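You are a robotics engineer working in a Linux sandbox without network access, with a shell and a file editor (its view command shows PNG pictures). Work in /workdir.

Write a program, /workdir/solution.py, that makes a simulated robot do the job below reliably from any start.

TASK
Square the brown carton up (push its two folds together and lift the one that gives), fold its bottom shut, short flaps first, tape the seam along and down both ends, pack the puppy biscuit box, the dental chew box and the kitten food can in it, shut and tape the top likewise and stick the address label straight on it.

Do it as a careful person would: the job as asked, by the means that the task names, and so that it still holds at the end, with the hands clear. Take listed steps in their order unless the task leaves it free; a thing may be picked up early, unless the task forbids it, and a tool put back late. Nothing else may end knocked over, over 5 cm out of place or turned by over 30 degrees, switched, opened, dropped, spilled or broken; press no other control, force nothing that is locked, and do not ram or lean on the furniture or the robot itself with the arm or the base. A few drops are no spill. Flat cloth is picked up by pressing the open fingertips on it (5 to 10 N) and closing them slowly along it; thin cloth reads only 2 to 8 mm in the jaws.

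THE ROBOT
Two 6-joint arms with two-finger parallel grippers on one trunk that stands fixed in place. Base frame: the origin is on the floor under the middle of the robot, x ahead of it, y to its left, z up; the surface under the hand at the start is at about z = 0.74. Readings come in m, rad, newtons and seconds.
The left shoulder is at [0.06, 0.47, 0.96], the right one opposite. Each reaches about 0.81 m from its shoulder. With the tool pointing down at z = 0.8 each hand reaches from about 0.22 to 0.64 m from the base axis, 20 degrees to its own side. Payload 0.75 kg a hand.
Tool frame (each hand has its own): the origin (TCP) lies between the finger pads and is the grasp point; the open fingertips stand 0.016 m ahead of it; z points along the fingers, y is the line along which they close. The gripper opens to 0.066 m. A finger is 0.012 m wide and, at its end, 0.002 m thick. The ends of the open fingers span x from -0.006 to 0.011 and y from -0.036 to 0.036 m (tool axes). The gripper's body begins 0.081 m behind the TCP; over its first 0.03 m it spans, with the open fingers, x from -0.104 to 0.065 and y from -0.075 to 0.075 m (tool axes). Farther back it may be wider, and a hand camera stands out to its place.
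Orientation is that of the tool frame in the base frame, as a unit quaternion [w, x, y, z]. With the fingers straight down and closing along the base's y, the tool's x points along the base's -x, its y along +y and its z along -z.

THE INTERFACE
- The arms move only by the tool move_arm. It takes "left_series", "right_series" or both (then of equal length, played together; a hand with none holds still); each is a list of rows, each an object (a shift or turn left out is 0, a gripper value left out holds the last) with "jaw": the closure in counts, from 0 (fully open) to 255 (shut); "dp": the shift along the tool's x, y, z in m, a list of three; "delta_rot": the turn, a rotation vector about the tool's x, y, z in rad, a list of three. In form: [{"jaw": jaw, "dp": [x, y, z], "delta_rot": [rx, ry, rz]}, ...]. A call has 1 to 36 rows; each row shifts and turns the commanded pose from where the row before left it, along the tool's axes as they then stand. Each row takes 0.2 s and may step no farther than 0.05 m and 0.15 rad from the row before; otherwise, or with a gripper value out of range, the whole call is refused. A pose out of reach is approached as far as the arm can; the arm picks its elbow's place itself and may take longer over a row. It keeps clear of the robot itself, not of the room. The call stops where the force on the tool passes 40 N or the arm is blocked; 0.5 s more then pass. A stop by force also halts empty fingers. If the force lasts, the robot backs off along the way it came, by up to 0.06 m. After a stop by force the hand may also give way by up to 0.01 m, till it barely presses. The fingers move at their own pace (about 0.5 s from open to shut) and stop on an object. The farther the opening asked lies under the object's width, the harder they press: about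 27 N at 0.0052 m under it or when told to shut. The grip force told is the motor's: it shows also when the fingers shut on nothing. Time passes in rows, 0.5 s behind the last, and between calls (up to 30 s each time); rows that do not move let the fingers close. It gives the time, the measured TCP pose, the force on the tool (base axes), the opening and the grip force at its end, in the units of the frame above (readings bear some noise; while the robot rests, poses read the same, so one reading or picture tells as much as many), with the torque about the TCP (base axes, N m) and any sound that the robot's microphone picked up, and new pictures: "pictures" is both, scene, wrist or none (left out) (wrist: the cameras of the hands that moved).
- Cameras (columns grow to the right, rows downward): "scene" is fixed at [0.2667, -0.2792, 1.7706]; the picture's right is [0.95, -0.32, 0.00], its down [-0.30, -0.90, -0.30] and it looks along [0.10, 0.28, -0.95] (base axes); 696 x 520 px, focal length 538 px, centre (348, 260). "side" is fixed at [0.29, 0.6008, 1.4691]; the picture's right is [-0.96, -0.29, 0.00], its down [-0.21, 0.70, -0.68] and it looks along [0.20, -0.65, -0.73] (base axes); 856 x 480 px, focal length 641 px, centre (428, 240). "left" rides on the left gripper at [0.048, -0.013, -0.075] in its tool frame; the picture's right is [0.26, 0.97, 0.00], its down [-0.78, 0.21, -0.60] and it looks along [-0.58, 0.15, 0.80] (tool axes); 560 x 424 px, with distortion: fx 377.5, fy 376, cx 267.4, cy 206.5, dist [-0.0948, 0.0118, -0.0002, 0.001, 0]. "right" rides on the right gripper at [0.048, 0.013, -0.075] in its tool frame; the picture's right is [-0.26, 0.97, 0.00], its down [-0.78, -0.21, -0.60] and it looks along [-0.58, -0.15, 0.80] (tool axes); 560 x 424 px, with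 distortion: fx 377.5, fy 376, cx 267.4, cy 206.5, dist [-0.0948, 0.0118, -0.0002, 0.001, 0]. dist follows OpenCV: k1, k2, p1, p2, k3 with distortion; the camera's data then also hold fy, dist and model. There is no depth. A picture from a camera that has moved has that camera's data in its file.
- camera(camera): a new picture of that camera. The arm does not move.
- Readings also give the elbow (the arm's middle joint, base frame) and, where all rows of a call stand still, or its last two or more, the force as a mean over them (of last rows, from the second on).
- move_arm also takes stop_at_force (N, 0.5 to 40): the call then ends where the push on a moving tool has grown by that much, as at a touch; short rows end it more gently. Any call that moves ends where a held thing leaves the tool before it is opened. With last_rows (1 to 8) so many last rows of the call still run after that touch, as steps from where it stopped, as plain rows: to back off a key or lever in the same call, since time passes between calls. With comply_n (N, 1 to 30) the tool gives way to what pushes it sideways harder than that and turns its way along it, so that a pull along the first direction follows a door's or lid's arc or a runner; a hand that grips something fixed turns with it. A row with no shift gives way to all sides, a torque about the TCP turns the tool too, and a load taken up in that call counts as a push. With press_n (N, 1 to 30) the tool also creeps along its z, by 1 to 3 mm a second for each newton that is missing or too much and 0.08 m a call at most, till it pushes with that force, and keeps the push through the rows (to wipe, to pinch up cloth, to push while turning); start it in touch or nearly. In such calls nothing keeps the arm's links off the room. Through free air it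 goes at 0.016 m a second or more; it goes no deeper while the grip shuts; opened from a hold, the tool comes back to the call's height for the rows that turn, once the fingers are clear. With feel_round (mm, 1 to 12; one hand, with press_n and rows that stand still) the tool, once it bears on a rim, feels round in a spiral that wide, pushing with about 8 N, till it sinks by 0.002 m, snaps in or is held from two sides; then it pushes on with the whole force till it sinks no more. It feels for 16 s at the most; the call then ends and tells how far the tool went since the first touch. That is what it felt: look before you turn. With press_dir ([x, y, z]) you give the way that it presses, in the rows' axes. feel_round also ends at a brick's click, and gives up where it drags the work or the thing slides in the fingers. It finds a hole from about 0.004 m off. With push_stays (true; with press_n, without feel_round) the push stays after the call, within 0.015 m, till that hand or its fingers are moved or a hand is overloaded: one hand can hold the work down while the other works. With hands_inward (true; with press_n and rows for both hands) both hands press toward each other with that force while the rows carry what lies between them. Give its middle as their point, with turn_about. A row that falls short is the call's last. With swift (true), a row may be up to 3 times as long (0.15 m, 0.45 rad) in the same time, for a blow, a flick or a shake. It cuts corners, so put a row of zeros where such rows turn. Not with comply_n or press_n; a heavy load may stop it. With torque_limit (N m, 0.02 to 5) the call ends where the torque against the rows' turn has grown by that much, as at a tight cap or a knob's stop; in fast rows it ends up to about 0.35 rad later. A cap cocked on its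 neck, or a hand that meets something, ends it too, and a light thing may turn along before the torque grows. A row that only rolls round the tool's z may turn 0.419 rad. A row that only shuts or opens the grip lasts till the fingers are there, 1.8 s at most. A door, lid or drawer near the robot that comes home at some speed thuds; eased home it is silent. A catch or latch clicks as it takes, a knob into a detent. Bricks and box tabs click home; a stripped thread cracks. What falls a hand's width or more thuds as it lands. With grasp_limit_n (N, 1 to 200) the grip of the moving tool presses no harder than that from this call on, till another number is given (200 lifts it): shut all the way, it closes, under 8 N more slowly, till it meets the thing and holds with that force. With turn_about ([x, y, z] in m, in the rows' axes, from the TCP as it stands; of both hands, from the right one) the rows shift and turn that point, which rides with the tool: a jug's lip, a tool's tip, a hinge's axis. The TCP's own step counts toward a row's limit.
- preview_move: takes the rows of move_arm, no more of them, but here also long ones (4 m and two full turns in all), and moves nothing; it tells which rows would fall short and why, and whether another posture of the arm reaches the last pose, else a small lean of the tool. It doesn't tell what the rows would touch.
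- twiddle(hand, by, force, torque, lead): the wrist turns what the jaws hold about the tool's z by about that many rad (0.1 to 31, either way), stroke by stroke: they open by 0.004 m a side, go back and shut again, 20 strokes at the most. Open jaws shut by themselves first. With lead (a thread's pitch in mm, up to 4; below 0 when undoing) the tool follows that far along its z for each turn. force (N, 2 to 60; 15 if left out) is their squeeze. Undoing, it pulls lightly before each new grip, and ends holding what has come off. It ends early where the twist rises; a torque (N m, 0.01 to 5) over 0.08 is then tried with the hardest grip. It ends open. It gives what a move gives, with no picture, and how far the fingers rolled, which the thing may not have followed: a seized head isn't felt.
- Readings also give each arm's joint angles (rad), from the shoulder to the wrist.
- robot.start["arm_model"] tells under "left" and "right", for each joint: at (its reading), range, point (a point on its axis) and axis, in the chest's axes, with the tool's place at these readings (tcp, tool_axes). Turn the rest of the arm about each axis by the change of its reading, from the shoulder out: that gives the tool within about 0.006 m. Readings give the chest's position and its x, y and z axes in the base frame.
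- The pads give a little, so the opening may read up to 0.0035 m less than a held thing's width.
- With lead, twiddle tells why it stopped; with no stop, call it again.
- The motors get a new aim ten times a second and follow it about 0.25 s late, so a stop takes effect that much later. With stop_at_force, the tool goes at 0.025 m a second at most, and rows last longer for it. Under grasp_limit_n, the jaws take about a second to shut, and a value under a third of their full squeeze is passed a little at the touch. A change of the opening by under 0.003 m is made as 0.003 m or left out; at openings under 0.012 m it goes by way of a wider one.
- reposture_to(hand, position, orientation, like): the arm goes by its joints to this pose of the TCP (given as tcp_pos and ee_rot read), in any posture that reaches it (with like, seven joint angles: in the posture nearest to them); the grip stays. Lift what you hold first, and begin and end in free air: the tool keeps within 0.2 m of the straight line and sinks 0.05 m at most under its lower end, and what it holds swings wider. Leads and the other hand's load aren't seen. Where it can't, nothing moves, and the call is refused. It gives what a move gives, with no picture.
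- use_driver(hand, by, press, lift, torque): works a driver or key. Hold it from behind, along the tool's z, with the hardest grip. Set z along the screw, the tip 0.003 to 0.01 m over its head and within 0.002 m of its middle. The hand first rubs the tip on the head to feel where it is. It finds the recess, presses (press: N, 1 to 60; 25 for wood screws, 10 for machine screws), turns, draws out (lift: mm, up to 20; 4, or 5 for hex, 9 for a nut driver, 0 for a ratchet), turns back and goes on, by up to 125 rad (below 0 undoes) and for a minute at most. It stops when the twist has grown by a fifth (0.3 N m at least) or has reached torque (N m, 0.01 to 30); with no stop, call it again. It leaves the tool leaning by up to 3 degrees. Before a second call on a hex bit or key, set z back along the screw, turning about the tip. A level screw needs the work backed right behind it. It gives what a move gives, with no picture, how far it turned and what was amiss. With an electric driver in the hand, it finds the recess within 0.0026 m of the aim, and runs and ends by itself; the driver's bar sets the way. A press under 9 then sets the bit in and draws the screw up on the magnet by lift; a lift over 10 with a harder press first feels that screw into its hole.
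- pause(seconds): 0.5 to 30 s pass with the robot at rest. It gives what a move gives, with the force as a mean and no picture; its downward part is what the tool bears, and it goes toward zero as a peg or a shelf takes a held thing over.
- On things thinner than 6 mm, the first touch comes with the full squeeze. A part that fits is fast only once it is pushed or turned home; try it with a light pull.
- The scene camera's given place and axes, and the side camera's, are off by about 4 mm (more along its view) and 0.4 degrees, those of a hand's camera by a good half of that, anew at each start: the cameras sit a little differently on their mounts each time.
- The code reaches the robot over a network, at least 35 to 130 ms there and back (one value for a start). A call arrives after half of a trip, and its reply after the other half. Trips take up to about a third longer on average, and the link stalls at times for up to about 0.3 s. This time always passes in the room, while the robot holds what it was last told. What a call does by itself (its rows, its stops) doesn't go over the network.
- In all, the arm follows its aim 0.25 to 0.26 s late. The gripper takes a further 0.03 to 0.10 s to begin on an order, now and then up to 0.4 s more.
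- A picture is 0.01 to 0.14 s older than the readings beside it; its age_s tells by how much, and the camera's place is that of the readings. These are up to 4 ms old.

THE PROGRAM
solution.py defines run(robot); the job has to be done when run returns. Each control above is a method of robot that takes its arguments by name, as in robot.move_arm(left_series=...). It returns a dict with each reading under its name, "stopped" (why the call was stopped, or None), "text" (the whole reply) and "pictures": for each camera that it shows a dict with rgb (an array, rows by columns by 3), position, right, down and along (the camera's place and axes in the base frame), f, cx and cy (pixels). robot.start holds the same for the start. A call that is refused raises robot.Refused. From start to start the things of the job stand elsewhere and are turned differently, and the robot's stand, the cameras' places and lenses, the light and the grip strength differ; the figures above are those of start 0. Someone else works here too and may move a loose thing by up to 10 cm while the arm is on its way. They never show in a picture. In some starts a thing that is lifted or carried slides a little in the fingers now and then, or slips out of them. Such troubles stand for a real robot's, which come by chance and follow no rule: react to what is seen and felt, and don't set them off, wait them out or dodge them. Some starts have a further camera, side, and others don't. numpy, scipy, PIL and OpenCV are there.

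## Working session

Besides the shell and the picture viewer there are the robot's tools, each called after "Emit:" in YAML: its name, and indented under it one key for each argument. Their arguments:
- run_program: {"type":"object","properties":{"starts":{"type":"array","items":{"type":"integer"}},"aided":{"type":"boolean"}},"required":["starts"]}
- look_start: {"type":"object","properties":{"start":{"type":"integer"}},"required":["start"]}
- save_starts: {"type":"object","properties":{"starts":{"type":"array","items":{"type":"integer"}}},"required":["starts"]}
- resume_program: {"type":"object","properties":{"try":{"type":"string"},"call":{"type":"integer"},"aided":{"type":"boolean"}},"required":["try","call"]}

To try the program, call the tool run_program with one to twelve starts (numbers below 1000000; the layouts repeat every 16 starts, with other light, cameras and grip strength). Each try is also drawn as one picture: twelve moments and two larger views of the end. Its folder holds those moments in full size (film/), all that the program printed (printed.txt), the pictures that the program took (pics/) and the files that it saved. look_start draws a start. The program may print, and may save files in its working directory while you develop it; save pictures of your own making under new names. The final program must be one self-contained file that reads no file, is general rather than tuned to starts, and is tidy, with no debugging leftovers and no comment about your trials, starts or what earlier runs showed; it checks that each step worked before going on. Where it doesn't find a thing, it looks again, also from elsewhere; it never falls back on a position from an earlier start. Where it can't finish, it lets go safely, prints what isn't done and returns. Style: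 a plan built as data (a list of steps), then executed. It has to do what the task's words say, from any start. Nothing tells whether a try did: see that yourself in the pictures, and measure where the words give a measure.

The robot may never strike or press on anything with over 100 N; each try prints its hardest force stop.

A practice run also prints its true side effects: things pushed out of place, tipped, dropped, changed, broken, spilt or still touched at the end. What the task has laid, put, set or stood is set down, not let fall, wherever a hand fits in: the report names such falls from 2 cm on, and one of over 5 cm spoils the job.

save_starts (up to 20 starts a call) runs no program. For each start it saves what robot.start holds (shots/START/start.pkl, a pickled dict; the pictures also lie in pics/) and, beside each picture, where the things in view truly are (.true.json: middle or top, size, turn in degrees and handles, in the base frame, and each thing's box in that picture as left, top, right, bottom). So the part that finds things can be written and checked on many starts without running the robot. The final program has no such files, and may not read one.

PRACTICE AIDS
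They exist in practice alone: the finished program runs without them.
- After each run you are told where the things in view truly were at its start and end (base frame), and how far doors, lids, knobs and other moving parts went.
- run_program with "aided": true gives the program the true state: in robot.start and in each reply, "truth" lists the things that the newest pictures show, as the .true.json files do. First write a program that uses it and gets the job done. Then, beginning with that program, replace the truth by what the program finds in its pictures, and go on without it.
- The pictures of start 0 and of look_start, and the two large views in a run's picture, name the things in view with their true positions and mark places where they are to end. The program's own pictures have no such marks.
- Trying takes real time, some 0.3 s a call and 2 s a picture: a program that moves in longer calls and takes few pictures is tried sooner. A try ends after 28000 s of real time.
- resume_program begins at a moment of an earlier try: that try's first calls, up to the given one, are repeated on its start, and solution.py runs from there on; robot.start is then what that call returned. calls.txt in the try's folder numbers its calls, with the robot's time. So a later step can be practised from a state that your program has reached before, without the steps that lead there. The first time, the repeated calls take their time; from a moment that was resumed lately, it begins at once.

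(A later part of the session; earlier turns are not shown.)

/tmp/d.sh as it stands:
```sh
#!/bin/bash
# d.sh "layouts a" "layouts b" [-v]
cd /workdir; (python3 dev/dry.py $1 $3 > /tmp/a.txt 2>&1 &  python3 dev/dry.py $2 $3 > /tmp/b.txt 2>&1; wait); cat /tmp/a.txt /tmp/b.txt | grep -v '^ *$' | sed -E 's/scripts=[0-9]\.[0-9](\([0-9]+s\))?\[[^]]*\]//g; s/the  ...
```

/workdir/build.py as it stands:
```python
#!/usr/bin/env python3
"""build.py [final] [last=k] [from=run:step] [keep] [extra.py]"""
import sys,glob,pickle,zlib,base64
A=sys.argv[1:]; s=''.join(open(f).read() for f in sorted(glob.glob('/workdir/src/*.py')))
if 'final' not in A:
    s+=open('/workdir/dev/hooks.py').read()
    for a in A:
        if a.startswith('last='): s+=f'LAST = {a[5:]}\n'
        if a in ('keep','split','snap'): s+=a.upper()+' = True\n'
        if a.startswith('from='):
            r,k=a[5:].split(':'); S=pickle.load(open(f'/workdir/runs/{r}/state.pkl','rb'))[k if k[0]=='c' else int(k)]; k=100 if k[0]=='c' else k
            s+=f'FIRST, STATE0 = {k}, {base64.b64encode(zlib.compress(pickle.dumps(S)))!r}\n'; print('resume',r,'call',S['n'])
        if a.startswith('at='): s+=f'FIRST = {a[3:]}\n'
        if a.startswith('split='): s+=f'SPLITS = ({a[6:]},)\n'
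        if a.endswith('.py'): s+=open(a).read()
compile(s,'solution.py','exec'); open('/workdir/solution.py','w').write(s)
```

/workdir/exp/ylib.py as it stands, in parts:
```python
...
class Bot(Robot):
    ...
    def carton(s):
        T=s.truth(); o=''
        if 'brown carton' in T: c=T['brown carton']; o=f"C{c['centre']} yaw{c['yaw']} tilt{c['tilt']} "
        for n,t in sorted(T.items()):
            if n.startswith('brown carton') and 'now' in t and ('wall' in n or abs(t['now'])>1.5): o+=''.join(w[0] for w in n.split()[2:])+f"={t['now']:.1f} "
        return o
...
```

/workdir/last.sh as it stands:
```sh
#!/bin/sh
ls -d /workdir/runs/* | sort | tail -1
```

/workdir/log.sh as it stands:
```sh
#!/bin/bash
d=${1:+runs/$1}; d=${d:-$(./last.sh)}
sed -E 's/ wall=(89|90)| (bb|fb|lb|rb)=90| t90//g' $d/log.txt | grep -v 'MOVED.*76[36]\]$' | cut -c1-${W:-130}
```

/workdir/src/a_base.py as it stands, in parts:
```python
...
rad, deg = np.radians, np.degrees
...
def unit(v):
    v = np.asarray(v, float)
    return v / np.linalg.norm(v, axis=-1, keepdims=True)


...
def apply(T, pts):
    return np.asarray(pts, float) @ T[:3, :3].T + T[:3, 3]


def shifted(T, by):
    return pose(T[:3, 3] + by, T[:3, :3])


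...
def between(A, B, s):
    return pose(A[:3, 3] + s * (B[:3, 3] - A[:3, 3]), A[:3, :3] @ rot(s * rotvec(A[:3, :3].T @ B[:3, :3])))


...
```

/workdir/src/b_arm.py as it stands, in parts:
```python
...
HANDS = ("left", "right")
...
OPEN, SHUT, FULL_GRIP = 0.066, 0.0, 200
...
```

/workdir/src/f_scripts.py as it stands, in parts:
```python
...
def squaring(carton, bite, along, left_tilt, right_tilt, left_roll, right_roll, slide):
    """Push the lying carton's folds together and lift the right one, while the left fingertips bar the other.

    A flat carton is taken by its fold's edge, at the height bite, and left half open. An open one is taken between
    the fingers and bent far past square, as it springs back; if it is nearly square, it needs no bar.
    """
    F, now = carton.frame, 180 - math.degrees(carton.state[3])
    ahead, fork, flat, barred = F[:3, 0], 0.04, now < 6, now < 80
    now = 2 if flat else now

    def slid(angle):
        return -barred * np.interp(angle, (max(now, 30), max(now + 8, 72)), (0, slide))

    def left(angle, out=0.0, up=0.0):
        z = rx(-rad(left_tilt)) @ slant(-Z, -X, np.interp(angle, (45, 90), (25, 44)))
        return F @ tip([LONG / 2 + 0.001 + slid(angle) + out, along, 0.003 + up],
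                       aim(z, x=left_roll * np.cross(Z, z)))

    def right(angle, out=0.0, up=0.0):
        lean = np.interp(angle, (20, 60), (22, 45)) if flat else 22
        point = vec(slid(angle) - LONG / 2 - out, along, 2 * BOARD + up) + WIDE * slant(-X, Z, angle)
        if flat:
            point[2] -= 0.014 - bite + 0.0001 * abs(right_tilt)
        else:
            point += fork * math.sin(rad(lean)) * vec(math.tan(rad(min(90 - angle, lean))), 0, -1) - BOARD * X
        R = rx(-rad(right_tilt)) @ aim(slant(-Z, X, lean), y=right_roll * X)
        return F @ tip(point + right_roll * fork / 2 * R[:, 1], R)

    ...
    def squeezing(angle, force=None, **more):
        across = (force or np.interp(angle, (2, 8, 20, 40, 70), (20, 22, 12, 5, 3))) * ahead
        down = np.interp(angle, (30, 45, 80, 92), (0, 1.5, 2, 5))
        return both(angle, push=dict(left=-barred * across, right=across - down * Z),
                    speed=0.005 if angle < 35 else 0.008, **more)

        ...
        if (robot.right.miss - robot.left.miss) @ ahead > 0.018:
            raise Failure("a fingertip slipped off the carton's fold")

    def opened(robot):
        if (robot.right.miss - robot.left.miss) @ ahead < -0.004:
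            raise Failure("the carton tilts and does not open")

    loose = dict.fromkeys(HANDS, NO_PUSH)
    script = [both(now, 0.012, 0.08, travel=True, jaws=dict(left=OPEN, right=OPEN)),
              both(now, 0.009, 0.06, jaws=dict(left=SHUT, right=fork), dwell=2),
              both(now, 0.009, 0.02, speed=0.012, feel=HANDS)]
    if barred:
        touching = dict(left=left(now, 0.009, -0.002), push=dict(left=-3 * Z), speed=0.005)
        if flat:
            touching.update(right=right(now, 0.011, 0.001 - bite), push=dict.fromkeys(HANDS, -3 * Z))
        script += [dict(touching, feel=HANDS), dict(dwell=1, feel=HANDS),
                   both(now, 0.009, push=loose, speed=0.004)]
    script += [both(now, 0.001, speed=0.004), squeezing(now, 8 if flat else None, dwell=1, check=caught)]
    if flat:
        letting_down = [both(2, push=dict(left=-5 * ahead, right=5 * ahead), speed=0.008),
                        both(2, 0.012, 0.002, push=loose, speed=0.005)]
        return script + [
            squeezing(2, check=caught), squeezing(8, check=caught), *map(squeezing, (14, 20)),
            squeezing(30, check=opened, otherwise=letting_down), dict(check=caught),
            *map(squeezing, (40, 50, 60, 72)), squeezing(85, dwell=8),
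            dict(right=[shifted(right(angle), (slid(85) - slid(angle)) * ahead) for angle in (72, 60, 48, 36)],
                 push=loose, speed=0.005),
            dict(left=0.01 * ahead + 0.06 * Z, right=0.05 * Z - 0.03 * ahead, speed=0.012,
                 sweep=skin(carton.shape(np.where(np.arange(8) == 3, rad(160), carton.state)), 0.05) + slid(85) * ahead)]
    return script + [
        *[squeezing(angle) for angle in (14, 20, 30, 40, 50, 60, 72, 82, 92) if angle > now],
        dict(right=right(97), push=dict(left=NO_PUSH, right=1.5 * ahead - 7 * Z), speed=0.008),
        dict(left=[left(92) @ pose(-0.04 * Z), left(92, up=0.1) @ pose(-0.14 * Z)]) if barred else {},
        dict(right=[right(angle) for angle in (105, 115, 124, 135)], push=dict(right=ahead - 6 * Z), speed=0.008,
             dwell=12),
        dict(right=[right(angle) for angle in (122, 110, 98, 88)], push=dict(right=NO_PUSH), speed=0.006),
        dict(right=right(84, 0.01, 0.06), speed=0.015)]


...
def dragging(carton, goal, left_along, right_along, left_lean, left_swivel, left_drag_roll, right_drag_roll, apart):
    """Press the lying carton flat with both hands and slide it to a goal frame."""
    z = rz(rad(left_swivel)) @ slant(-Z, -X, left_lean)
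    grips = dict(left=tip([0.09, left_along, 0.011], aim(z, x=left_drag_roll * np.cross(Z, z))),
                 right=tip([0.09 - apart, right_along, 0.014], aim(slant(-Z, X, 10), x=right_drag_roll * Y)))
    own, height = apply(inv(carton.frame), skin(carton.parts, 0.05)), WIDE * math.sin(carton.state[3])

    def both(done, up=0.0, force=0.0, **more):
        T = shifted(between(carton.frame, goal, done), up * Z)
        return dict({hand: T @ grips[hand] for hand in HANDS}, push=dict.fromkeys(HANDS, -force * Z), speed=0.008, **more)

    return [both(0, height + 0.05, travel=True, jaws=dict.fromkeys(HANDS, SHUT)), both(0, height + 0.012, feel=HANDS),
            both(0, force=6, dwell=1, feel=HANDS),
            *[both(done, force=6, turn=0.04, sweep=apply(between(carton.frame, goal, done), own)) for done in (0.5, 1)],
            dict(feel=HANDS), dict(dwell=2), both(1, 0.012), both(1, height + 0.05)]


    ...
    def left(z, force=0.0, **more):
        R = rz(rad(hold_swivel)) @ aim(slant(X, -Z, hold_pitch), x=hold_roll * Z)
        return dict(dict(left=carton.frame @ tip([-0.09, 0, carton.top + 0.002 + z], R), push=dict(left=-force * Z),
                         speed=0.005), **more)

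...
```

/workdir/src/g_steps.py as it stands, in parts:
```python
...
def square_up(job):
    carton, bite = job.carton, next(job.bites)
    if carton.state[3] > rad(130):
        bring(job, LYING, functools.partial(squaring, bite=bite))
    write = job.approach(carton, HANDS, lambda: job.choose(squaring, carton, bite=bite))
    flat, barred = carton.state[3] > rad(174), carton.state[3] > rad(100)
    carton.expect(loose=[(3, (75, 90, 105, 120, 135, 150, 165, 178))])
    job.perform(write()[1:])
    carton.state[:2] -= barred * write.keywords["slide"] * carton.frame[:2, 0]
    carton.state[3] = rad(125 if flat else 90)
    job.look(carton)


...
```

View /workdir/v/m.png

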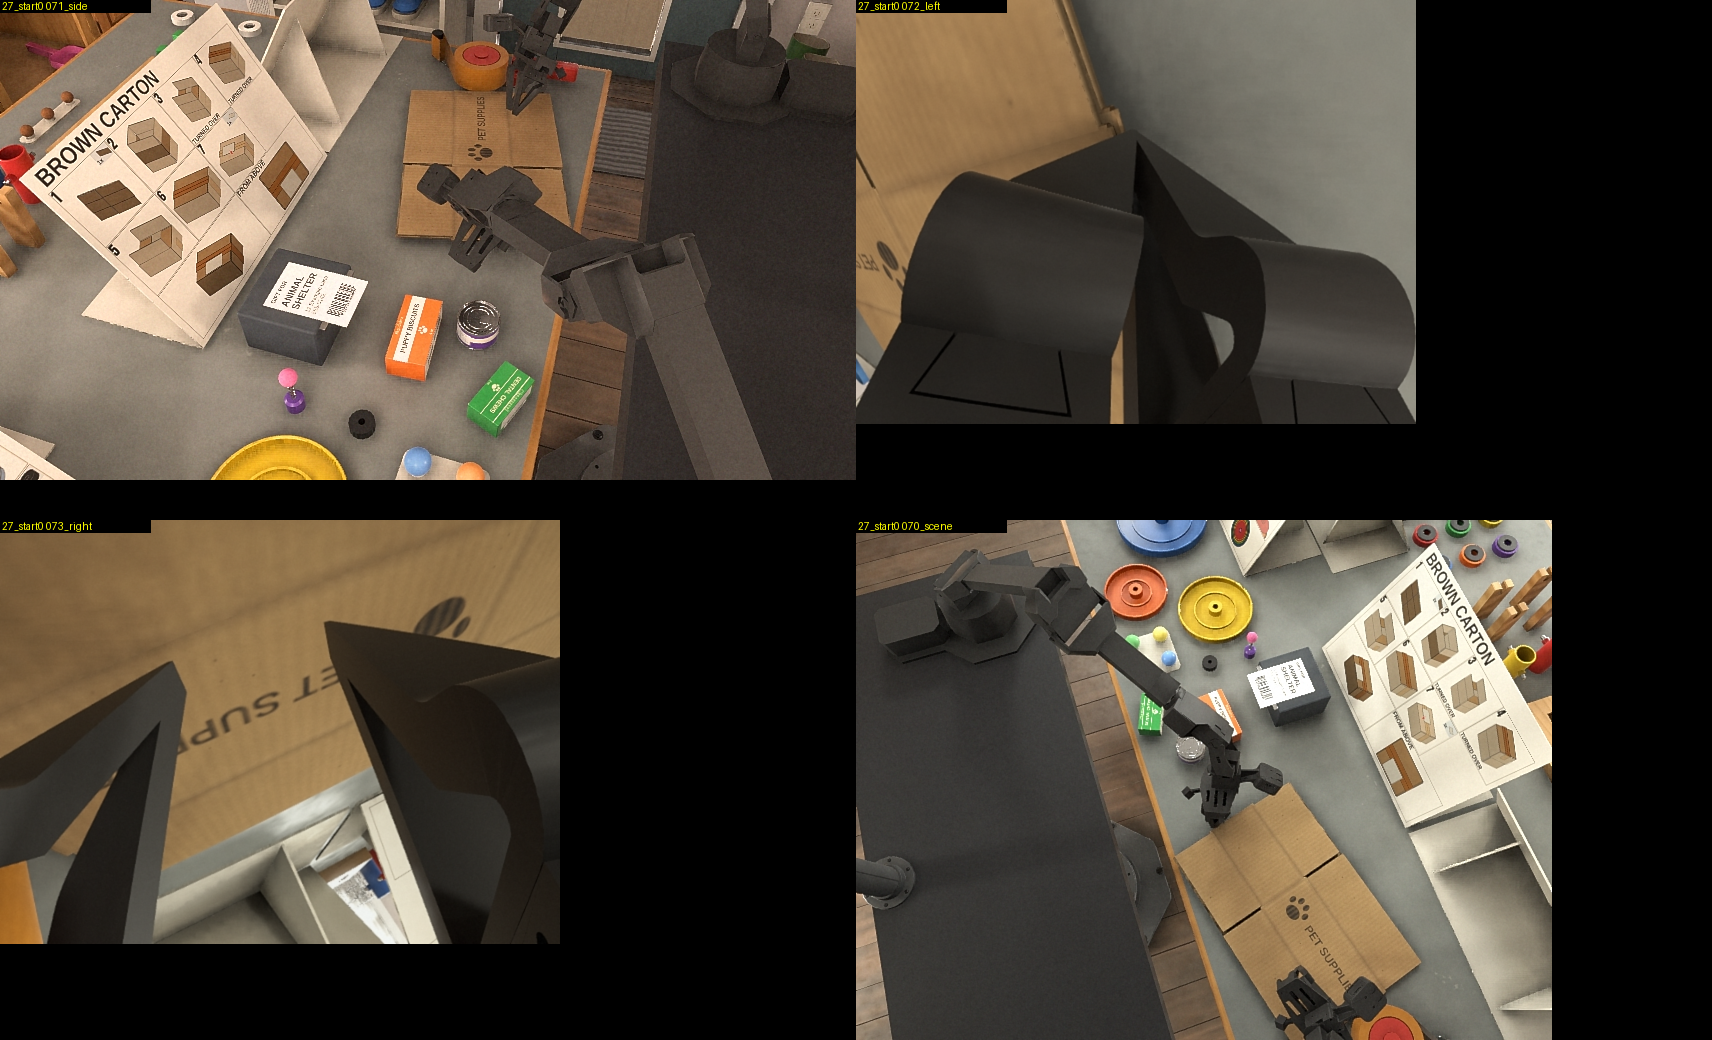

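```bash
cd /workdir && for s in 0 11 2 12 3 4 6 8; do echo == $s; W=170 ./log.sh 124_start$s | awk '/STEP 1/{p=1} /STEP 2/{exit} p{print}' | grep -E 'wall=([6-9][0-9]|1[0-9][0-9])|TXT|plan squaring 0' | grep -v 'see.*wall=2' | cut -c1-140 | tail -$([ $s = 11 -o $s = 2 ] && echo 11 || echo 4); done
```

```text
== 0
  plan squaring 0.0 
  see[107] brown carton q0.60/1 [476,-212] [96,98,0,0,0,0] err[1,2,1] 1.0 | C[475,-212,742] y-85 t0 wall=81 
   .[108] r[490,-347,929] m[0,0,0] F[0,-1,3] w40 C[475,-212,742] y-85 t0 wall=81  
   .[109] r[489,-338,909] m[-1,6,0] F[2,-1,5] w40 C[475,-212,742] y-85 t0 wall=83  
== 11
  plan squaring 0.5 along:-0.035 left_tilt:-15 right_tilt:25 left_roll:-1 slide:0.03
  plan squaring 0.2 along:0.02 slide:0.05
   .[88] r[395,-400,970] m[0,2,1] F[0,0,-2] w41 C[372,-273,742] y-76 t0 wall=80  
  see[93] brown carton q0.71/1 [379,-271] [104,100,0,0,0,0] err[7,1,0] 0.3 | C[372,-273,742] y-76 t0 wall=80 
  plan squaring 0.1 
  see[96] brown carton q0.57/5 [381,-272] [103,98,0,0,0,0] err[8,3,1] -1.0 | C[372,-273,742] y-76 t0 wall=80 
   .[97] r[412,-406,929] m[-1,-1,1] F[2,0,1] w41 C[372,-273,742] y-76 t0 wall=80  
   .[98] r[410,-397,909] m[-2,4,-2] F[2,-2,3] w41 C[372,-273,742] y-76 t0 wall=83  
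   TXT 99 stopped in row 23 (right hand): the force on the tool passed its limit at 43 N (the readings are from after the stop); the command
   .[99] r[403,-315,876] m[0,0,0] F[1,-1,1] w41 C[399,-315,753] y-78 t5 wall=135  
   .[100]  C[398,-314,755] y-78 t7 wall=135  
== 2
   .[168] r[384,-392,908] m[-1,3,-2] F[0,0,1] w40 C[420,-255,742] y-88 t0 wall=81  
   TXT 169 stopped in row 24 (right hand): the force on the tool passed its limit at 40 N (the readings are from after the stop); the comman
   .[169] r[399,-297,871] m[0,0,0] F[-1,-1,3] w40 C[441,-297,749] y-92 t4 wall=135 lb=4  
   .[170]  C[441,-297,749] y-91 t4 wall=135 lb=3  
  see[178] brown carton q0.72/1 [420,-224] [86,97,0,0,0,0] err[-6,-4,0] -0.9 | C[426,-219,742] y-93 t0 wall=82 
  plan squaring 0.0 
  see[181] brown carton q0.50/5 [421,-225] [86,97,0,0,0,0] err[-6,-5,0] -1.0 | C[426,-219,742] y-93 t0 wall=82 
   .[182] r[411,-359,929] m[-2,0,-1] F[0,0,2] w40 C[426,-219,742] y-93 t0 wall=82  
   .[183] r[412,-350,909] m[-2,5,-2] F[0,0,2] w40 C[426,-219,742] y-94 t0 wall=83  
   .[185] r[411,-356,970] m[1,0,0] F[1,1,-2] w40 C[427,-225,742] y-94 t0 wall=92  
  see[190] brown carton q0.71/1 [421,-229] [86,87,0,0,0,0] err[-6,-3,0] 0.1 | C[427,-225,742] y-94 t0 wall=92 
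== 12
   .[169] l[396,-75,1029] m[-2,-2,-1] F[0,0,2] w66 r[490,-339,988] m[0,-2,-1] F[-3,0,-2] w66 C[479,-195,742] y-85 t0 wall=79  
   .[170]  C[479,-195,742] y-85 t0 wall=79  
   .[171] l[396,-54,1069] m[0,-1,-2] F[-4,4,-2] w66 r[491,-341,1038] m[0,0,1] F[1,0,-1] w66 C[479,-195,742] y-85 t0 wall=79  
  see[176] brown carton q0.67/1 [478,-197] [95,99,0,0,0,0] err[-2,-1,0] 0.0 | C[479,-195,742] y-85 t0 wall=79 
== 3
  plan squaring 0.0 
  see[65] brown carton q0.55/4 [365,-251] [90,98,0,0,0,0] err[-10,-3,1] -0.8 | C[375,-248,742] y-89 t0 wall=81 
   .[66] r[365,-389,929] m[0,2,1] F[0,0,1] w41 C[375,-248,742] y-89 t0 wall=81  
   .[67] r[365,-380,909] m[0,2,1] F[1,-1,8] w41 C[375,-248,742] y-89 t0 wall=83  
== 4
  plan squaring 0.0 
  see[75] brown carton q0.64/1 [439,-104] [94,98,0,0,0,0] err[2,-1,0] 0.3 | C[437,-103,742] y-86 t0 wall=82 
   .[76] r[449,-240,929] m[-1,1,0] F[1,0,1] w40 C[437,-103,742] y-86 t0 wall=82  
   .[77] r[449,-231,909] m[0,4,0] F[2,-2,4] w40 C[437,-103,742] y-86 t0 wall=83  
== 6
  plan squaring 0.0 
  see[65] brown carton q0.57/1 [377,-273] [89,99,0,0,0,0] err[7,4,0] -0.4 | C[370,-277,742] y-91 t0 wall=81 
   .[66] r[374,-411,928] m[-1,0,0] F[1,0,1] w40 C[370,-277,742] y-91 t0 wall=81  
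   .[67] r[374,-403,908] m[0,3,1] F[0,-1,7] w40 C[370,-277,742] y-91 t0 wall=83  
== 8
  plan squaring 0.0 
  see[75] brown carton q0.63/1 [442,-233] [94,99,0,0,0,0] err[-2,0,0] -0.2 | C[444,-232,742] y-86 t0 wall=81 
   .[76] r[451,-371,928] m[0,0,1] F[0,0,1] w40 C[444,-232,742] y-86 t0 wall=81  
   .[77] r[451,-362,908] m[-1,5,-1] F[2,-1,3] w40 C[444,-232,742] y-86 t0 wall=83  
```

```bash
cd /workdir && cat dev/off.py | head -70; cat dev/ed.py
```

```text
import glob,pickle,sys,time,json
for f in sorted(glob.glob('/workdir/src/*.py')): exec(compile(open(f).read(),f,'exec'))
np.set_printoptions(suppress=True,precision=3,linewidth=220)
class Fake:
    class Refused(Exception): pass
    def __init__(s,start): s.start=start
def view_of(d):
    v=View.__new__(View); v.__dict__.update(d); v.maps={}
    if v.rgb.ndim<3: v.rgb=cv2.imdecode(v.rgb,1); v.clear=cv2.imdecode(v.clear,0)
    return v
class Mock:
    "kinematic stand-in for the robot"
    class Refused(Exception): pass
    def __init__(s,n):
        s.start=pickle.load(open(f'/workdir/shots/{n}/start.pkl','rb')); s.t=0; s.n=0; s.truth={}
        s.T={h:Arm(h,s.start).read_pose for h in HANDS}; s.w={h:OPEN for h in HANDS}; s.q={h:Arm(h,s.start).joints for h in HANDS}; s.A={h:Arm(h,s.start) for h in HANDS}
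    def reading(s):
        r=dict(time=round(s.t,1),stopped=None,text='',pictures={}); s.n+=1
        for h in HANDS:
            q=solve(h,s.T[h])[0]; q=q-s.A[h].weight_lag(q); s.q[h]=q; T=forward(h,q)[0]; x,y,z,w=Rotation.from_matrix(T[:3,:3]).as_quat()
            r.update({h+'_tcp_pos':T[:3,3].tolist(),h+'_ee_rot':[w,x,y,z],h+'_joint angles':np.insert(q*MIRROR[h],2,0).tolist(),h+'_wrist_force':[0,0,0],h+'_width':s.w[h]})
        return r
    def move_arm(s,left_series,right_series,grasp_limit_n=0):
        assert 1<=len(left_series)==len(right_series)<=36
        for h,rows in zip(HANDS,(left_series,right_series)):
            for r in rows:
                json.dumps(r); assert np.linalg.norm(r['dp'])<=0.05 and np.linalg.norm(r['delta_rot'])<=0.15 and 0<=r['jaw']<=255
                s.T[h]=s.T[h]@pose(r['dp'],rot(r['delta_rot'])); s.w[h]=OPEN*(1-r['jaw']/255)
        s.t+=0.2*len(left_series)+0.65; return s.reading()
    def reposture_to(s,hand,position,orientation,like):
        w,x,y,z=orientation; s.T[hand]=pose(position,Rotation.from_quat([x,y,z,w]).as_matrix()); s.t+=1; return s.reading()
    def camera(s,camera): s.n+=1; s.t+=0.1; return dict(text='',pictures={camera:s.start['pictures'][camera]})
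def survey_of(run):
    d=pickle.load(open(f'/workdir/runs/{run}/views.pkl','rb')); r=Robot(Fake(d['start'])); e=Eyes(r); V=[view_of(v) for v in d['views']]
    for v in V:
        if v.camera in HANDS:
            for f in np.split(fingers(OPEN),2): v.hide(apply(v.T@inv(e.mount[v.camera]),np.vstack([f,f+0.004*X])),12)
    return r,e,V,d['truth']

def draw(v,parts,box=None,size=(420,320),others=()):
    im=v.rgb[...,::-1].copy(); S=Solid(parts); k,p,d=outline(S,v.T[:3,3]); P=np.einsum('nij,nj->ni',S.T[k,:3,:3],p)+S.T[k,:3,3]
    e=v.T[:3,3]; ok=Solid(parts+list(others)).entries(e,unit(P-e)).min(0)>np.linalg.norm(P-e,axis=1)-0.0006; px=v.project(P[ok])
    lo,hi=px.min(0)-20,px.max(0)+20; lo=np.maximum(lo,0); hi=np.minimum(hi,im.shape[1::-1]); s=min(np.array(size)/np.maximum(hi-lo,30))
    im=cv2.warpAffine(im,np.array([[s,0,-lo[0]*s],[0,s,-lo[1]*s]]),size)
    for q in (px-lo)*s: cv2.circle(im,(int(round(q[0])),int(round(q[1]))),1,(255,255,0),-1)
    return im
def sheet(ims,cols,f='/workdir/v/m.png'):
    ims=list(ims); ims+=[ims[0]*0]*(-len(ims)%cols); cv2.imwrite(f,np.vstack([np.hstack(ims[i:i+cols]) for i in range(0,len(ims),cols)]))
def sub(f, a, b, n=1):
    f='/workdir/'+f; s=open(f).read(); assert s.count(a)>=1, (f,a); open(f,'w').write(s.replace(a,b) if n==0 else s.replace(a,b,n))
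def span(f, a, b, new):
    f='/workdir/'+f; s=open(f).read(); i=s.index(a); j=s.index(b,i) if b else len(s); open(f,'w').write(s[:i]+new+s[j:])
A,B,C,D,E,F,G=['src/'+n+'.py' for n in 'a_base b_arm c_eyes d_things e_job f_scripts g_steps'.split()]; H='dev/hooks.py'
```

```bash
cd /workdir && cat > /tmp/e1.py <<'EOF'
import sys; sys.path.insert(0,'dev'); from ed import *
sub(F,"now < 6, now < 80","now < 6, now < 70")
sub(F,"along, 0.003 + up],","along, 0.002 + up],")
sub(F,"            point[2] -= 0.014 - bite + 0.0001 * abs(right_tilt)\n","            point[2] -= 0.014 - bite\n")
sub(F,"""    script = [both(now, 0.012, 0.08, travel=True, jaws=dict(left=OPEN, right=OPEN)),
              both(now, 0.009, 0.06, jaws=dict(left=SHUT, right=fork), dwell=2),
              both(now, 0.009, 0.02, speed=0.012, feel=HANDS)]
    if barred:
        touching = dict(left=left(now, 0.009, -0.002), push=dict(left=-3 * Z), speed=0.005)
        if flat:
            touching.update(right=right(now, 0.011, 0.001 - bite), push=dict.fromkeys(HANDS, -3 * Z))
        script += [dict(touching, feel=HANDS), dict(dwell=1, feel=HANDS),
                   both(now, 0.009, push=loose, speed=0.004)]
    script += [both(now, 0.001, speed=0.004), squeezing(now, 8 if flat else None, dwell=1, check=caught)]
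    if flat:
        letting_down = [both(2, push=dict(left=-5 * ahead, right=5 * ahead), speed=0.008),
                        both(2, 0.012, 0.002, push=loose, speed=0.005)]
        return script + [
            squeezing(2, check=caught), squeezing(8, check=caught), *map(squeezing, (14, 20)),
            squeezing(30, check=opened, otherwise=letting_down), dict(check=caught),
""","""    holding = dict(check=caught, otherwise=[dict(left=0.008 * Z, right=0.008 * Z, push=loose), dict(dwell=2)])
    script = [both(now, 0.013, 0.08, travel=True, jaws=dict(left=OPEN, right=OPEN)),
              both(now, 0.013, 0.06, jaws=dict(left=SHUT, right=fork), dwell=2),
              both(now, 0.013, 0.02, speed=0.012, feel=HANDS)]
    if barred:
        touching = dict(left=left(now, 0.013, -0.001), push=dict(left=-3 * Z), speed=0.005)
        if flat:
            corner = 0.001 + 0.01 * math.sin(rad(abs(right_tilt)))
            touching.update(right=right(now, 0.013, corner - bite), push=dict.fromkeys(HANDS, -3 * Z))
        script += [dict(touching, feel=HANDS), dict(dwell=1, feel=HANDS),
                   both(now, 0.012, push=loose, speed=0.004)]
    script += [both(now, 0.001, speed=0.004), squeezing(now, 8 if flat else None, dwell=1, **holding)]
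    if flat:
        letting_down = [both(2, push=dict(left=-5 * ahead, right=5 * ahead), speed=0.008),
                        both(2, 0.012, 0.002, push=loose, speed=0.005)]
        return script + [
            squeezing(2, **holding), squeezing(8, **holding), *map(squeezing, (14, 20)),
            squeezing(30, check=opened, otherwise=letting_down), holding,
""")
sub(F,"""for angle in (105, 115, 124, 135)], push=dict(right=ahead - 6 * Z), speed=0.008,
             dwell=12),""","""for angle in (105, 115, 124, 131)], push=dict(right=ahead - 6 * Z), speed=0.008,
             dwell=45),""")
sub(G,"carton.state[3] > rad(174), carton.state[3] > rad(100)","carton.state[3] > rad(174), carton.state[3] > rad(110)")
# dragging: feed the friction forward
sub(F,"""    def both(done, up=0.0, force=0.0, **more):
        T = shifted(between(carton.frame, goal, done), up * Z)
        return dict({hand: T @ grips[hand] for hand in HANDS}, push=dict.fromkeys(HANDS, -force * Z), speed=0.008, **more)
""","""    ways = {hand: unit(((goal - carton.frame) @ grips[hand])[:3, 3] + 0.004 * Z) for hand in HANDS}

    def both(done, up=0.0, force=0.0, pull=0.0, **more):
        T = shifted(between(carton.frame, goal, done), up * Z)
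        return dict({hand: T @ grips[hand] for hand in HANDS}, speed=0.008,
                    push={hand: pull * ways[hand] - force * Z for hand in HANDS}, **more)
""")
sub(F,"""            *[both(done, force=6, turn=0.04, sweep=apply(between(carton.frame, goal, done), own)) for done in (0.5, 1)],
            dict(feel=HANDS), dict(dwell=2), both(1, 0.012), both(1, height + 0.05)]""",
"""            *[both(done, 0, 6, 3, turn=0.04, sweep=apply(between(carton.frame, goal, done), own)) for done in (0.5, 1)],
            both(1, 0, 6, dwell=1), both(1, 0.012), both(1, height + 0.05)]""")
EOF
python3 /tmp/e1.py; LIM=2 N=2 /tmp/d.sh "2 4 8 10" "11 12 6 3"
```

```text
== 2 gun [ 0.333 -0.575  0.248]
  square  scripts=1049.7[along:0.035 left_tilt:15 right_til:15 left_roll:-1 slide:0.03]
        l-body-dental  -0.007@18(16-18); l-tips-dental  -0.007@3(3-18); l-body-kitten  0.004@15(6-15); sweep-tape gu 0.005@20(20-20); l-body-puppy b 0.009@20(20-20) /21
        write=4.6(7s)[x:0.4 y:-0.15 yaw:95 along:0.035 right_til:25 left_roll:-1 slide:0.03 left_alon:0.04]
        l-body-dental  -0.003@25(24-26); l-tips-dental  -0.002@11(11-13); sweep-tape gu 0.006@28(28-28); sweep-address 0.007@4(4-4) /29
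        
        l-body-dental  -0.003@17(16-18); l-tips-dental  -0.002@3(3-5); sweep-tape gu 0.006@20(20-20) /21
        squaring=3.9(3s)[along:0.035 right_til:25 left_roll:-1 slide:0.03]
        l-body-dental  -0.003@17(16-18); l-tips-dental  -0.002@3(3-5); sweep-tape gu 0.006@20(20-20) /21
  end t 113 calls 23 cpu 22
== 4 gun [ 0.396 -0.426  0.239]
  square  scripts=7760.4(3s)[along:0.035 left_tilt:15 right_til:25 slide:0.03]
        l-jump 0.000@17(17-17); r-tips-tape gu -0.015@3(2-9); sweep-tape gu 0.005@20(20-20); l-body-puppy b 0.006@18(18-18); l-body-kitten  0.006@6(3-16); l-body-address 0.008@20(17-20) /21
        write=4.0(9s)[y:-0.01 along:0.035 left_tilt:15 left_roll:-1 left_alon:0.04 left_drag:-1]
        l-body-kitten  0.002@23(11-25); l-body-address 0.004@26(26-26) /29
        
        l-body-kitten  0.002@15(3-17); l-body-address 0.004@18(18-18) /21
        squaring=3.7[along:0.035 left_tilt:15 left_roll:-1]
        l-body-kitten  0.002@15(3-17); l-body-address 0.004@18(18-18) /21
  end t 109 calls 24 cpu 22
== 8 gun [ 0.449 -0.502  0.12 ]
  square  write=3.2(6s)[x:0.42 y:-0.09 along:0.035 left_tilt:15 left_roll:-1]
        l-tips-kitten  -0.002@25(11-26); l-body-puppy b 0.006@26(26-26); l-tips-puppy b 0.001@13(13-13); l-body-kitten  0.007@24(24-25); l-q4 0.120@24(24-24) /29
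        
        l-tips-kitten  -0.002@17(3-18); l-body-puppy b 0.006@18(18-18); l-tips-puppy b 0.001@5(5-5); l-body-kitten  0.007@16(16-17); l-q4 0.120@16(16-16) /21
        squaring=3.1[along:0.035 left_tilt:15 left_roll:-1]
        l-tips-kitten  -0.002@17(3-18); l-body-puppy b 0.006@18(18-18); l-tips-puppy b 0.001@5(5-5); l-body-kitten  0.007@16(16-17); l-q4 0.120@16(16-16) /21
  end t 108 calls 24 cpu 13
== 10 gun [ 0.336 -0.55   0.098]
  square  
        sweep-tape gu 0.002@20(20-20); l-body-address 0.006@5(3-6) /21
        squaring=2.3[along:0.035 left_tilt:15 right_til:15 slide:0.07]
        sweep-tape gu 0.002@20(20-20); l-body-address 0.006@5(3-6) /21
  end t 96 calls 20 cpu 10
== 11 gun [ 0.4   -0.553  0.199]
  square  
        l-q4 0.039@18(18-20); sweep-tape gu 0.002@20(20-20) /21
        squaring=2.7[along:0.035 left_tilt:15 left_roll:-1 slide:0.07]
        l-q4 0.039@18(18-20); sweep-tape gu 0.002@20(20-20) /21
  end t 94 calls 20 cpu 9
== 12 gun [ 0.344 -0.497  0.029]
  square  write=2.8(9s)[x:0.4 yaw:95 along:0.035 right_til:15 left_roll:-1 slide:0.03]
        sweep-kitten  0.000@4(4-4); sweep-tape gu 0.004@28(28-28) /29
  end t 107 calls 24 cpu 16
== 6 gun [ 0.321 -0.594  0.316]
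  square  
        l-body-puppy b -0.001@18(17-20); sweep-tape gu 0.002@20(20-20); l-body-kitten  0.002@15(3-16); l-tips-puppy b 0.001@3(3-5) /21
        squaring=5.4(4s)[along:0.02 left_tilt:15 slide:0.05]
        l-body-puppy b -0.001@18(17-20); sweep-tape gu 0.002@20(20-20); l-body-kitten  0.002@15(3-16); l-tips-puppy b 0.001@3(3-5) /21
  end t 96 calls 20 cpu 12
== 3 gun [ 0.373 -0.55  -0.015]
  end t 97 calls 21 cpu 7
```

```bash
cd /workdir && for s in 0 11 2 12 3 4 6 8; do W=170 ./log.sh 124_start$s | awk '/STEP 1/{p=1} /STEP 2/{exit} p{print}' | grep -E 'see.*wall=[1-6][0-9] ' | head -1| cut -c1-140; done; sed -n 200,372p src/d_things.py | grep -n "def " 
```

```text
  see[89] brown carton q0.73/1 [474,-177] [96,156,0,0,0,0] err[2,3,1] -0.1 | C[472,-180,742] y-84 t0 wall=24 
  see[78] brown carton q0.68/1 [369,-220] [104,156,0,0,0,0] err[10,2,-1] 0.4 | C[360,-222,742] y-76 t0 wall=26 
  see[148] brown carton q0.74/1 [409,-186] [93,153,0,0,0,0] err[-7,-3,-1] -0.5 | C[415,-184,742] y-87 t0 wall=28 
  see[121] brown carton q0.66/1 [467,-125] [97,156,0,0,0,0] err[-1,-1,-2] 0.3 | C[469,-125,742] y-83 t0 wall=26 
  see[47] brown carton q0.72/1 [369,-245] [91,155,0,0,0,0] err[-9,-2,0] -0.8 | C[377,-243,742] y-88 t0 wall=26 
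  see[57] brown carton q0.71/1 [428,-12] [95,154,0,0,0,0] err[2,0,1] 0.2 | C[426,-11,742] y-85 t0 wall=26 
  see[47] brown carton q0.70/1 [378,-218] [89,155,0,0,0,0] err[8,5,0] 1.0 | C[371,-223,742] y-92 t0 wall=25 
  see[57] brown carton q0.74/1 [432,-110] [95,145,0,0,0,0] err[0,0,0] -0.1 | C[432,-111,742] y-85 t0 wall=35 
18:def agreement(shape, state, views, others):
25:def fit(shape, start, spread, views, others, levels=((1, 2.5), (0.4, 1.3), (0.15, 0.8))):
47:def showing(views, colour, points):
57:def coloured(parts):
61:def silhouetting(thing, views, some_state):
72:    def held(state):
87:def climb(score, state, spread, steps):
96:def likely_states(thing, state, views, reach, turn):
119:def best_views(views, parts, count=5):
123:    def shown(view):
130:def refine(thing, state, views, others):
141:def search(thing, views, others, near, reach, turn):
147:    def credible(state, _, quality):
159:def locate(thing, views, others, near=None, reach=(0.12, 0.12), turn=0.6):
169:def table_edge(views):
```

```bash
cd /workdir && cat > /tmp/e1.py <<'EOF'
import sys; sys.path.insert(0,'dev'); from ed import *
sub(F,"squeezing(85, dwell=8)","squeezing(85, dwell=45)")
sub(F,"for angle in (72, 60, 48, 36)],","for angle in (72, 60, 48)],")
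EOF
python3 /tmp/e1.py; ./build.py from=124_start0:1 last=1
```

```text
resume 124_start0 call 30
```

Emit:
resume_program:
  try: "124_start0"
  call: 30
  aided: true

```text
start 0: the program ran to its end; ended at 152 s after 34 calls; force stops 0; side effects: none; picture: runs/128_start0/film.png
truly, at the start (base frame, m): brown carton middle [0.46, -0.113, 0.742], turned -90.0 degrees; puppy biscuit box middle [0.445, 0.137, 0.759], turned -86.0 degrees; brown carton inside top [0.415, -0.113, 0.828], turned -90.0 degrees; dental chew box middle [0.316, 0.192, 0.756], turned 68.0 degrees; kitten food can middle [0.369, 0.095, 0.759], turned -88.0 degrees; address label middle [0.575, 0.147, 0.815], turned -90.0 degrees; brown carton left bottom flap middle [0.37, -0.077, 0.749], turned to 0.0 degrees (shut 90.0, open 0.0); brown carton front bottom flap middle [0.366, -0.113, 0.742], turned to 0.0 degrees (shut 90.0, open 0.0); brown carton left wall middle [0.46, -0.077, 0.749], turned to 2.0 degrees (shut 90.0, open 0.0); orange ball middle [0.327, 0.301, 0.762], turned -90.0 degrees; brown carton back bottom flap middle [0.366, -0.282, 0.752], turned to 0.0 degrees (shut 90.0, open 0.0); blue ball middle [0.389, 0.301, 0.762], turned -90.0 degrees; brown carton back wall middle [0.46, -0.282, 0.752], turned to 178.0 degrees (shut 90.0, open 0.0); brown carton left top flap middle [0.55, -0.077, 0.749], turned to 0.0 degrees (shut 90.0, open 0.0); brown carton front top flap middle [0.554, -0.113, 0.742], turned to 0.0 degrees (shut 90.0, open 0.0); thumb nut middle [0.47, 0.27, 0.747], turned -90.0 degrees
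truly, at the end (base frame, m): brown carton middle [0.461, -0.232, 0.742], turned -90.0 degrees; puppy biscuit box middle [0.445, 0.137, 0.759], turned -86.0 degrees; dental chew box middle [0.316, 0.192, 0.756], turned 68.0 degrees; kitten food can middle [0.369, 0.095, 0.759], turned -88.0 degrees; address label middle [0.575, 0.147, 0.815], turned -90.0 degrees; brown carton back bottom flap middle [0.368, -0.233, 0.915], turned to 0.0 degrees (shut 90.0, open 0.0); brown carton back wall middle [0.461, -0.232, 0.915], turned to 90.2 degrees (shut 90.0, open 0.0); brown carton left bottom flap middle [0.371, -0.111, 0.829], turned to 0.0 degrees (shut 90.0, open 0.0); brown carton left wall middle [0.461, -0.11, 0.829], turned to 89.8 degrees (shut 90.0, open 0.0); brown carton right bottom flap middle [0.372, -0.355, 0.828], turned to 0.0 degrees (shut 90.0, open 0.0); brown carton right wall middle [0.462, -0.354, 0.829], turned to 89.8 degrees (shut 90.0, open 0.0); brown carton back top flap middle [0.555, -0.232, 0.915], turned to 0.0 degrees (shut 90.0, open 0.0); brown carton left top flap middle [0.551, -0.11, 0.829], turned to 0.0 degrees (shut 90.0, open 0.0); brown carton right top flap middle [0.552, -0.353, 0.828], turned to 0.0 degrees (shut 90.0, open 0.0); brown carton front bottom flap middle [0.368, -0.233, 0.742], turned to 0.0 degrees (shut 90.0, open 0.0); red tape gun middle [0.474, -0.515, 0.769], turned 5.0 degrees
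truly, parts that move: brown carton left bottom flap turns from 90 (shut) to 0 (open) degrees: 0 at the start, 0 to 0 on the way, 0 at the end; brown carton front bottom flap turns from 90 (shut) to 0 (open) degrees: 0 at the start, 0 to 0.1 on the way, 0 at the end; brown carton left wall turns from 90 (shut) to 0 (open) degrees: 2 at the start, 2 to 133.6 on the way, 89.8 at the end; brown carton back bottom flap turns from 90 (shut) to 0 (open) degrees: 0 at the start, 0 to 0 on the way, 0 at the end; brown carton back wall turns from 90 (shut) to 0 (open) degrees: 178 at the start, 46.4 to 178 on the way, 90.2 at the end; brown carton left top flap turns from 90 (shut) to 0 (open) degrees: 0 at the start, 0 to 0 on the way, 0 at the end; brown carton front top flap turns from 90 (shut) to 0 (open) degrees: 0 at the start, 0 to 0 on the way, 0 at the end; brown carton back top flap turns from 90 (shut) to 0 (open) degrees: 0 at the start, 0 to 0 on the way, 0 at the end
```

```bash
cd /workdir && W=150 ./log.sh
```

```text
STEP 1 square the carton up [30] t=0
  plan scripts 1.7 along:0.02 right_tilt:15 slide:0.09
  plan squaring 1.7 along:0.02 right_tilt:15 slide:0.09
  see[33] brown carton q0.63/1 [463,-110] [91,178,0,0,0,0] err[4,2,0] 0.8 | C[460,-113,742] y-90 t0 wall=2.0 
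   .[34] l[441,24,762] m[2,3,-1] F[0,1,0] w0 r[444,-395,775] m[0,1,-1] F[1,0,1] w40 C[460,-113,742] y-90 t0 wall=2.0  
   .[35] l[441,24,741] m[-3,0,1] F[-5,6,8] w0 r[444,-395,751] m[-1,0,-2] F[-2,-1,5] w40 C[460,-113,742] y-90 t0 wall=2.0  
   .[36] l[441,24,741] m[-2,-2,0] F[-6,6,8] w0 r[444,-395,751] m[-2,0,-1] F[-7,-1,10] w40 C[460,-113,742] y-90 t0 wall=2.0  
   .[37] l[441,11,742] m[2,-3,2] F[-4,13,1] w0 r[444,-382,755] m[4,1,1] F[1,-9,-2] w42 C[459,-114,742] y-90 t0 wall=2.0  
   .[38] l[441,11,742] m[4,-4,3] F[-4,22,1] w0 r[444,-382,755] m[4,2,1] F[1,-20,-2] w43 C[461,-115,743] y-90 t0 wall=2.3  
   .[39] l[441,11,742] m[4,-5,4] F[-5,25,0] w0 r[444,-380,773] m[5,0,1] F[2,-20,-2] w43 C[461,-115,743] y-90 t1 wall=8  
   .[40] l[441,11,742] m[4,-4,1] F[0,9,2] w0 r[444,-360,836] m[5,-1,1] F[0,-9,2] w41 C[460,-116,742] y-90 t0 wall=30  
   .[43] l[442,-69,802] m[3,-1,3] F[4,-4,-3] w0 r[444,-448,930] m[1,0,-3] F[-1,0,-2] w40 C[465,-197,742] y-90 t0 wall=28  
  see[48] brown carton q0.71/1 [467,-195] [90,152,0,0,0,0] err[2,2,1] 0.1 | C[465,-197,742] y-90 t0 wall=28 
  CHECK FAILED
  plan scripts 0.3 along:0.035 left_tilt:15 left_roll:-1 slide:0.03
  plan squaring 0.3 along:0.035 left_tilt:15 left_roll:-1 slide:0.03
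  see[51] brown carton q0.55/5 [466,-194] [91,152,0,0,0,0] err[2,3,1] 0.5 | C[465,-197,742] y-90 t0 wall=28 
   .[52] l[430,-61,762] m[0,2,-2] F[-2,3,1] w0 r[434,-457,841] m[0,-1,0] F[0,0,2] w40 C[465,-197,742] y-90 t0 wall=28  
   .[53] l[430,-61,741] m[0,0,0] F[-2,5,4] w0 C[465,-197,742] y-90 t0 wall=28  
   .[54] l[430,-61,741] m[0,0,0] F[-4,6,7] w0 C[465,-197,742] y-90 t0 wall=28  
   .[55] l[430,-74,742] m[1,0,1] F[-3,15,0] w0 r[434,-444,821] m[2,2,5] F[3,-10,3] w41 C[466,-200,742] y-90 t0 wall=31  
   .[59] r[433,-356,970] m[1,-2,2] F[0,0,-2] w40 C[461,-232,742] y-90 t0  
  see[64] brown carton q0.66/1 [463,-232] [90,90,0,0,0,0] err[2,0,0] 0.4 | C[461,-232,742] y-90 t0 
ALL DONE
END [64] t=151.8
```

```bash
cd /workdir && sed -i 's/squeezing(85, dwell=45)/squeezing(85, dwell=35)/; s/np.where(np.arange(8) == 3, rad(160), carton.state)/np.where(np.arange(8) == 3, rad(156), carton.state)/' src/f_scripts.py && grep -c "rad(156)" src/f_scripts.py; grep -E 'STEP' runs/124_start0/log.txt; ./build.py from=124_start0:5 last=5; cat gl.sh
```

```text
1
STEP 0 find the things [0] t=0
STEP 1 square the carton up [30] t=56.5
STEP 2 stand the carton up [116] t=249.9
STEP 3 fold the short flaps of the bottom [134] t=280.0
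STEP 4 fold the long flaps of the bottom [143] t=309.2
STEP 5 tape the bottom [173] t=405.8
STEP 6 turn the carton over [243] t=568.9
STEP 7 pack the puppy biscuit box [267] t=605.3
STEP 8 pack the dental chew box [306] t=670.8
STEP 9 pack the kitten food can [346] t=737.8
STEP 10 check the contents [386] t=796.3
STEP 11 fold the short flaps of the top [386] t=796.3
STEP 12 fold the long flaps of the top [406] t=839.1
STEP 13 tape the top [436] t=936.9
resume 124_start0 call 173
#!/bin/bash
# gun lines, compact
sed -n "$2p" runs/$1/log.txt | grep -E "^   g\[|Trouble|CHECK|grip|see.*brown|plan taping" | sed -E 's/ F\[[^]]*\]//; s/ lm\[[^]]*\]//; s/ w22//; s/^ +//; s/goal//; s/\|.*//' | cut -c1-100
```

Emit:
resume_program:
  try: "124_start0"
  call: 173
  aided: true

```text
start 0: the program ran to its end; ended at 552 s after 52 calls; force stops 0; side effects: none; picture: runs/129_start0/film.png
truly, at the start (base frame, m): brown carton middle [0.46, -0.113, 0.742], turned -90.0 degrees; puppy biscuit box middle [0.445, 0.137, 0.759], turned -86.0 degrees; brown carton inside top [0.415, -0.113, 0.828], turned -90.0 degrees; dental chew box middle [0.316, 0.192, 0.756], turned 68.0 degrees; kitten food can middle [0.369, 0.095, 0.759], turned -88.0 degrees; address label middle [0.575, 0.147, 0.815], turned -90.0 degrees; brown carton left bottom flap middle [0.37, -0.077, 0.749], turned to 0.0 degrees (shut 90.0, open 0.0); brown carton front bottom flap middle [0.366, -0.113, 0.742], turned to 0.0 degrees (shut 90.0, open 0.0); brown carton left wall middle [0.46, -0.077, 0.749], turned to 2.0 degrees (shut 90.0, open 0.0); orange ball middle [0.327, 0.301, 0.762], turned -90.0 degrees; brown carton back bottom flap middle [0.366, -0.282, 0.752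], turned to 0.0 degrees (shut 90.0, open 0.0); blue ball middle [0.389, 0.301, 0.762], turned -90.0 degrees; brown carton back wall middle [0.46, -0.282, 0.752], turned to 178.0 degrees (shut 90.0, open 0.0); brown carton left top flap middle [0.55, -0.077, 0.749], turned to 0.0 degrees (shut 90.0, open 0.0); brown carton front top flap middle [0.554, -0.113, 0.742], turned to 0.0 degrees (shut 90.0, open 0.0); thumb nut middle [0.47, 0.27, 0.747], turned -90.0 degrees
truly, at the end (base frame, m): brown carton middle [0.357, -0.219, 0.876], turned -26.0 degrees; puppy biscuit box middle [0.445, 0.137, 0.759], turned -86.0 degrees; brown carton inside top [0.395, -0.141, 0.921], turned -26.0 degrees; dental chew box middle [0.316, 0.192, 0.756], turned 68.0 degrees; kitten food can middle [0.369, 0.095, 0.759], turned -88.0 degrees; address label middle [0.575, 0.147, 0.815], turned -90.0 degrees; brown carton left bottom flap middle [0.326, -0.107, 0.923], turned to 90.0 degrees (shut 90.0, open 0.0); brown carton left wall middle [0.287, -0.087, 0.876], turned to 88.8 degrees (shut 90.0, open 0.0); brown carton right bottom flap middle [0.467, -0.176, 0.923], turned to 90.0 degrees (shut 90.0, open 0.0); brown carton right wall middle [0.506, -0.195, 0.876], turned to 88.8 degrees (shut 90.0, open 0.0); brown carton back bottom flap middle [0.417, -0.103, 0.927], turned to 90.3 degrees (shut 90.0, open 0.0); brown carton front bottom flap middle [0.376, -0.18, 0.927], turned to 90.2 degrees (shut 90.0, open 0.0); brown carton back wall middle [0.436, -0.064, 0.876], turned to 91.2 degrees (shut 90.0, open 0.0); brown carton left top flap middle [0.287, -0.087, 0.787], turned to -0.5 degrees (shut 90.0, open 0.0); brown carton right top flap middle [0.506, -0.195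, 0.787], turned to 0.1 degrees (shut 90.0, open 0.0); red tape gun middle [0.47, -0.524, 0.769], turned 5.0 degrees
truly, parts that move: brown carton left bottom flap turns from 90 (shut) to 0 (open) degrees: 0 at the start, -0.5 to 137.4 on the way, 90 at the end; brown carton front bottom flap turns from 90 (shut) to 0 (open) degrees: 0 at the start, -1.8 to 90.3 on the way, 90.2 at the end; brown carton left wall turns from 90 (shut) to 0 (open) degrees: 2 at the start, 2 to 131.9 on the way, 88.8 at the end; brown carton back bottom flap turns from 90 (shut) to 0 (open) degrees: 0 at the start, 0 to 90.3 on the way, 90.3 at the end; brown carton back wall turns from 90 (shut) to 0 (open) degrees: 178 at the start, 48.1 to 178 on the way, 91.2 at the end; brown carton left top flap turns from 90 (shut) to 0 (open) degrees: 0 at the start, -0.6 to 0 on the way, -0.5 at the end; brown carton front top flap turns from 90 (shut) to 0 (open) degrees: 0 at the start, -0.4 to 4.1 on the way, -0.4 at the end; brown carton right bottom flap turns from 90 (shut) to 0 (open) degrees: 0 at the start, 0 to 137.7 on the way, 90 at the end
```

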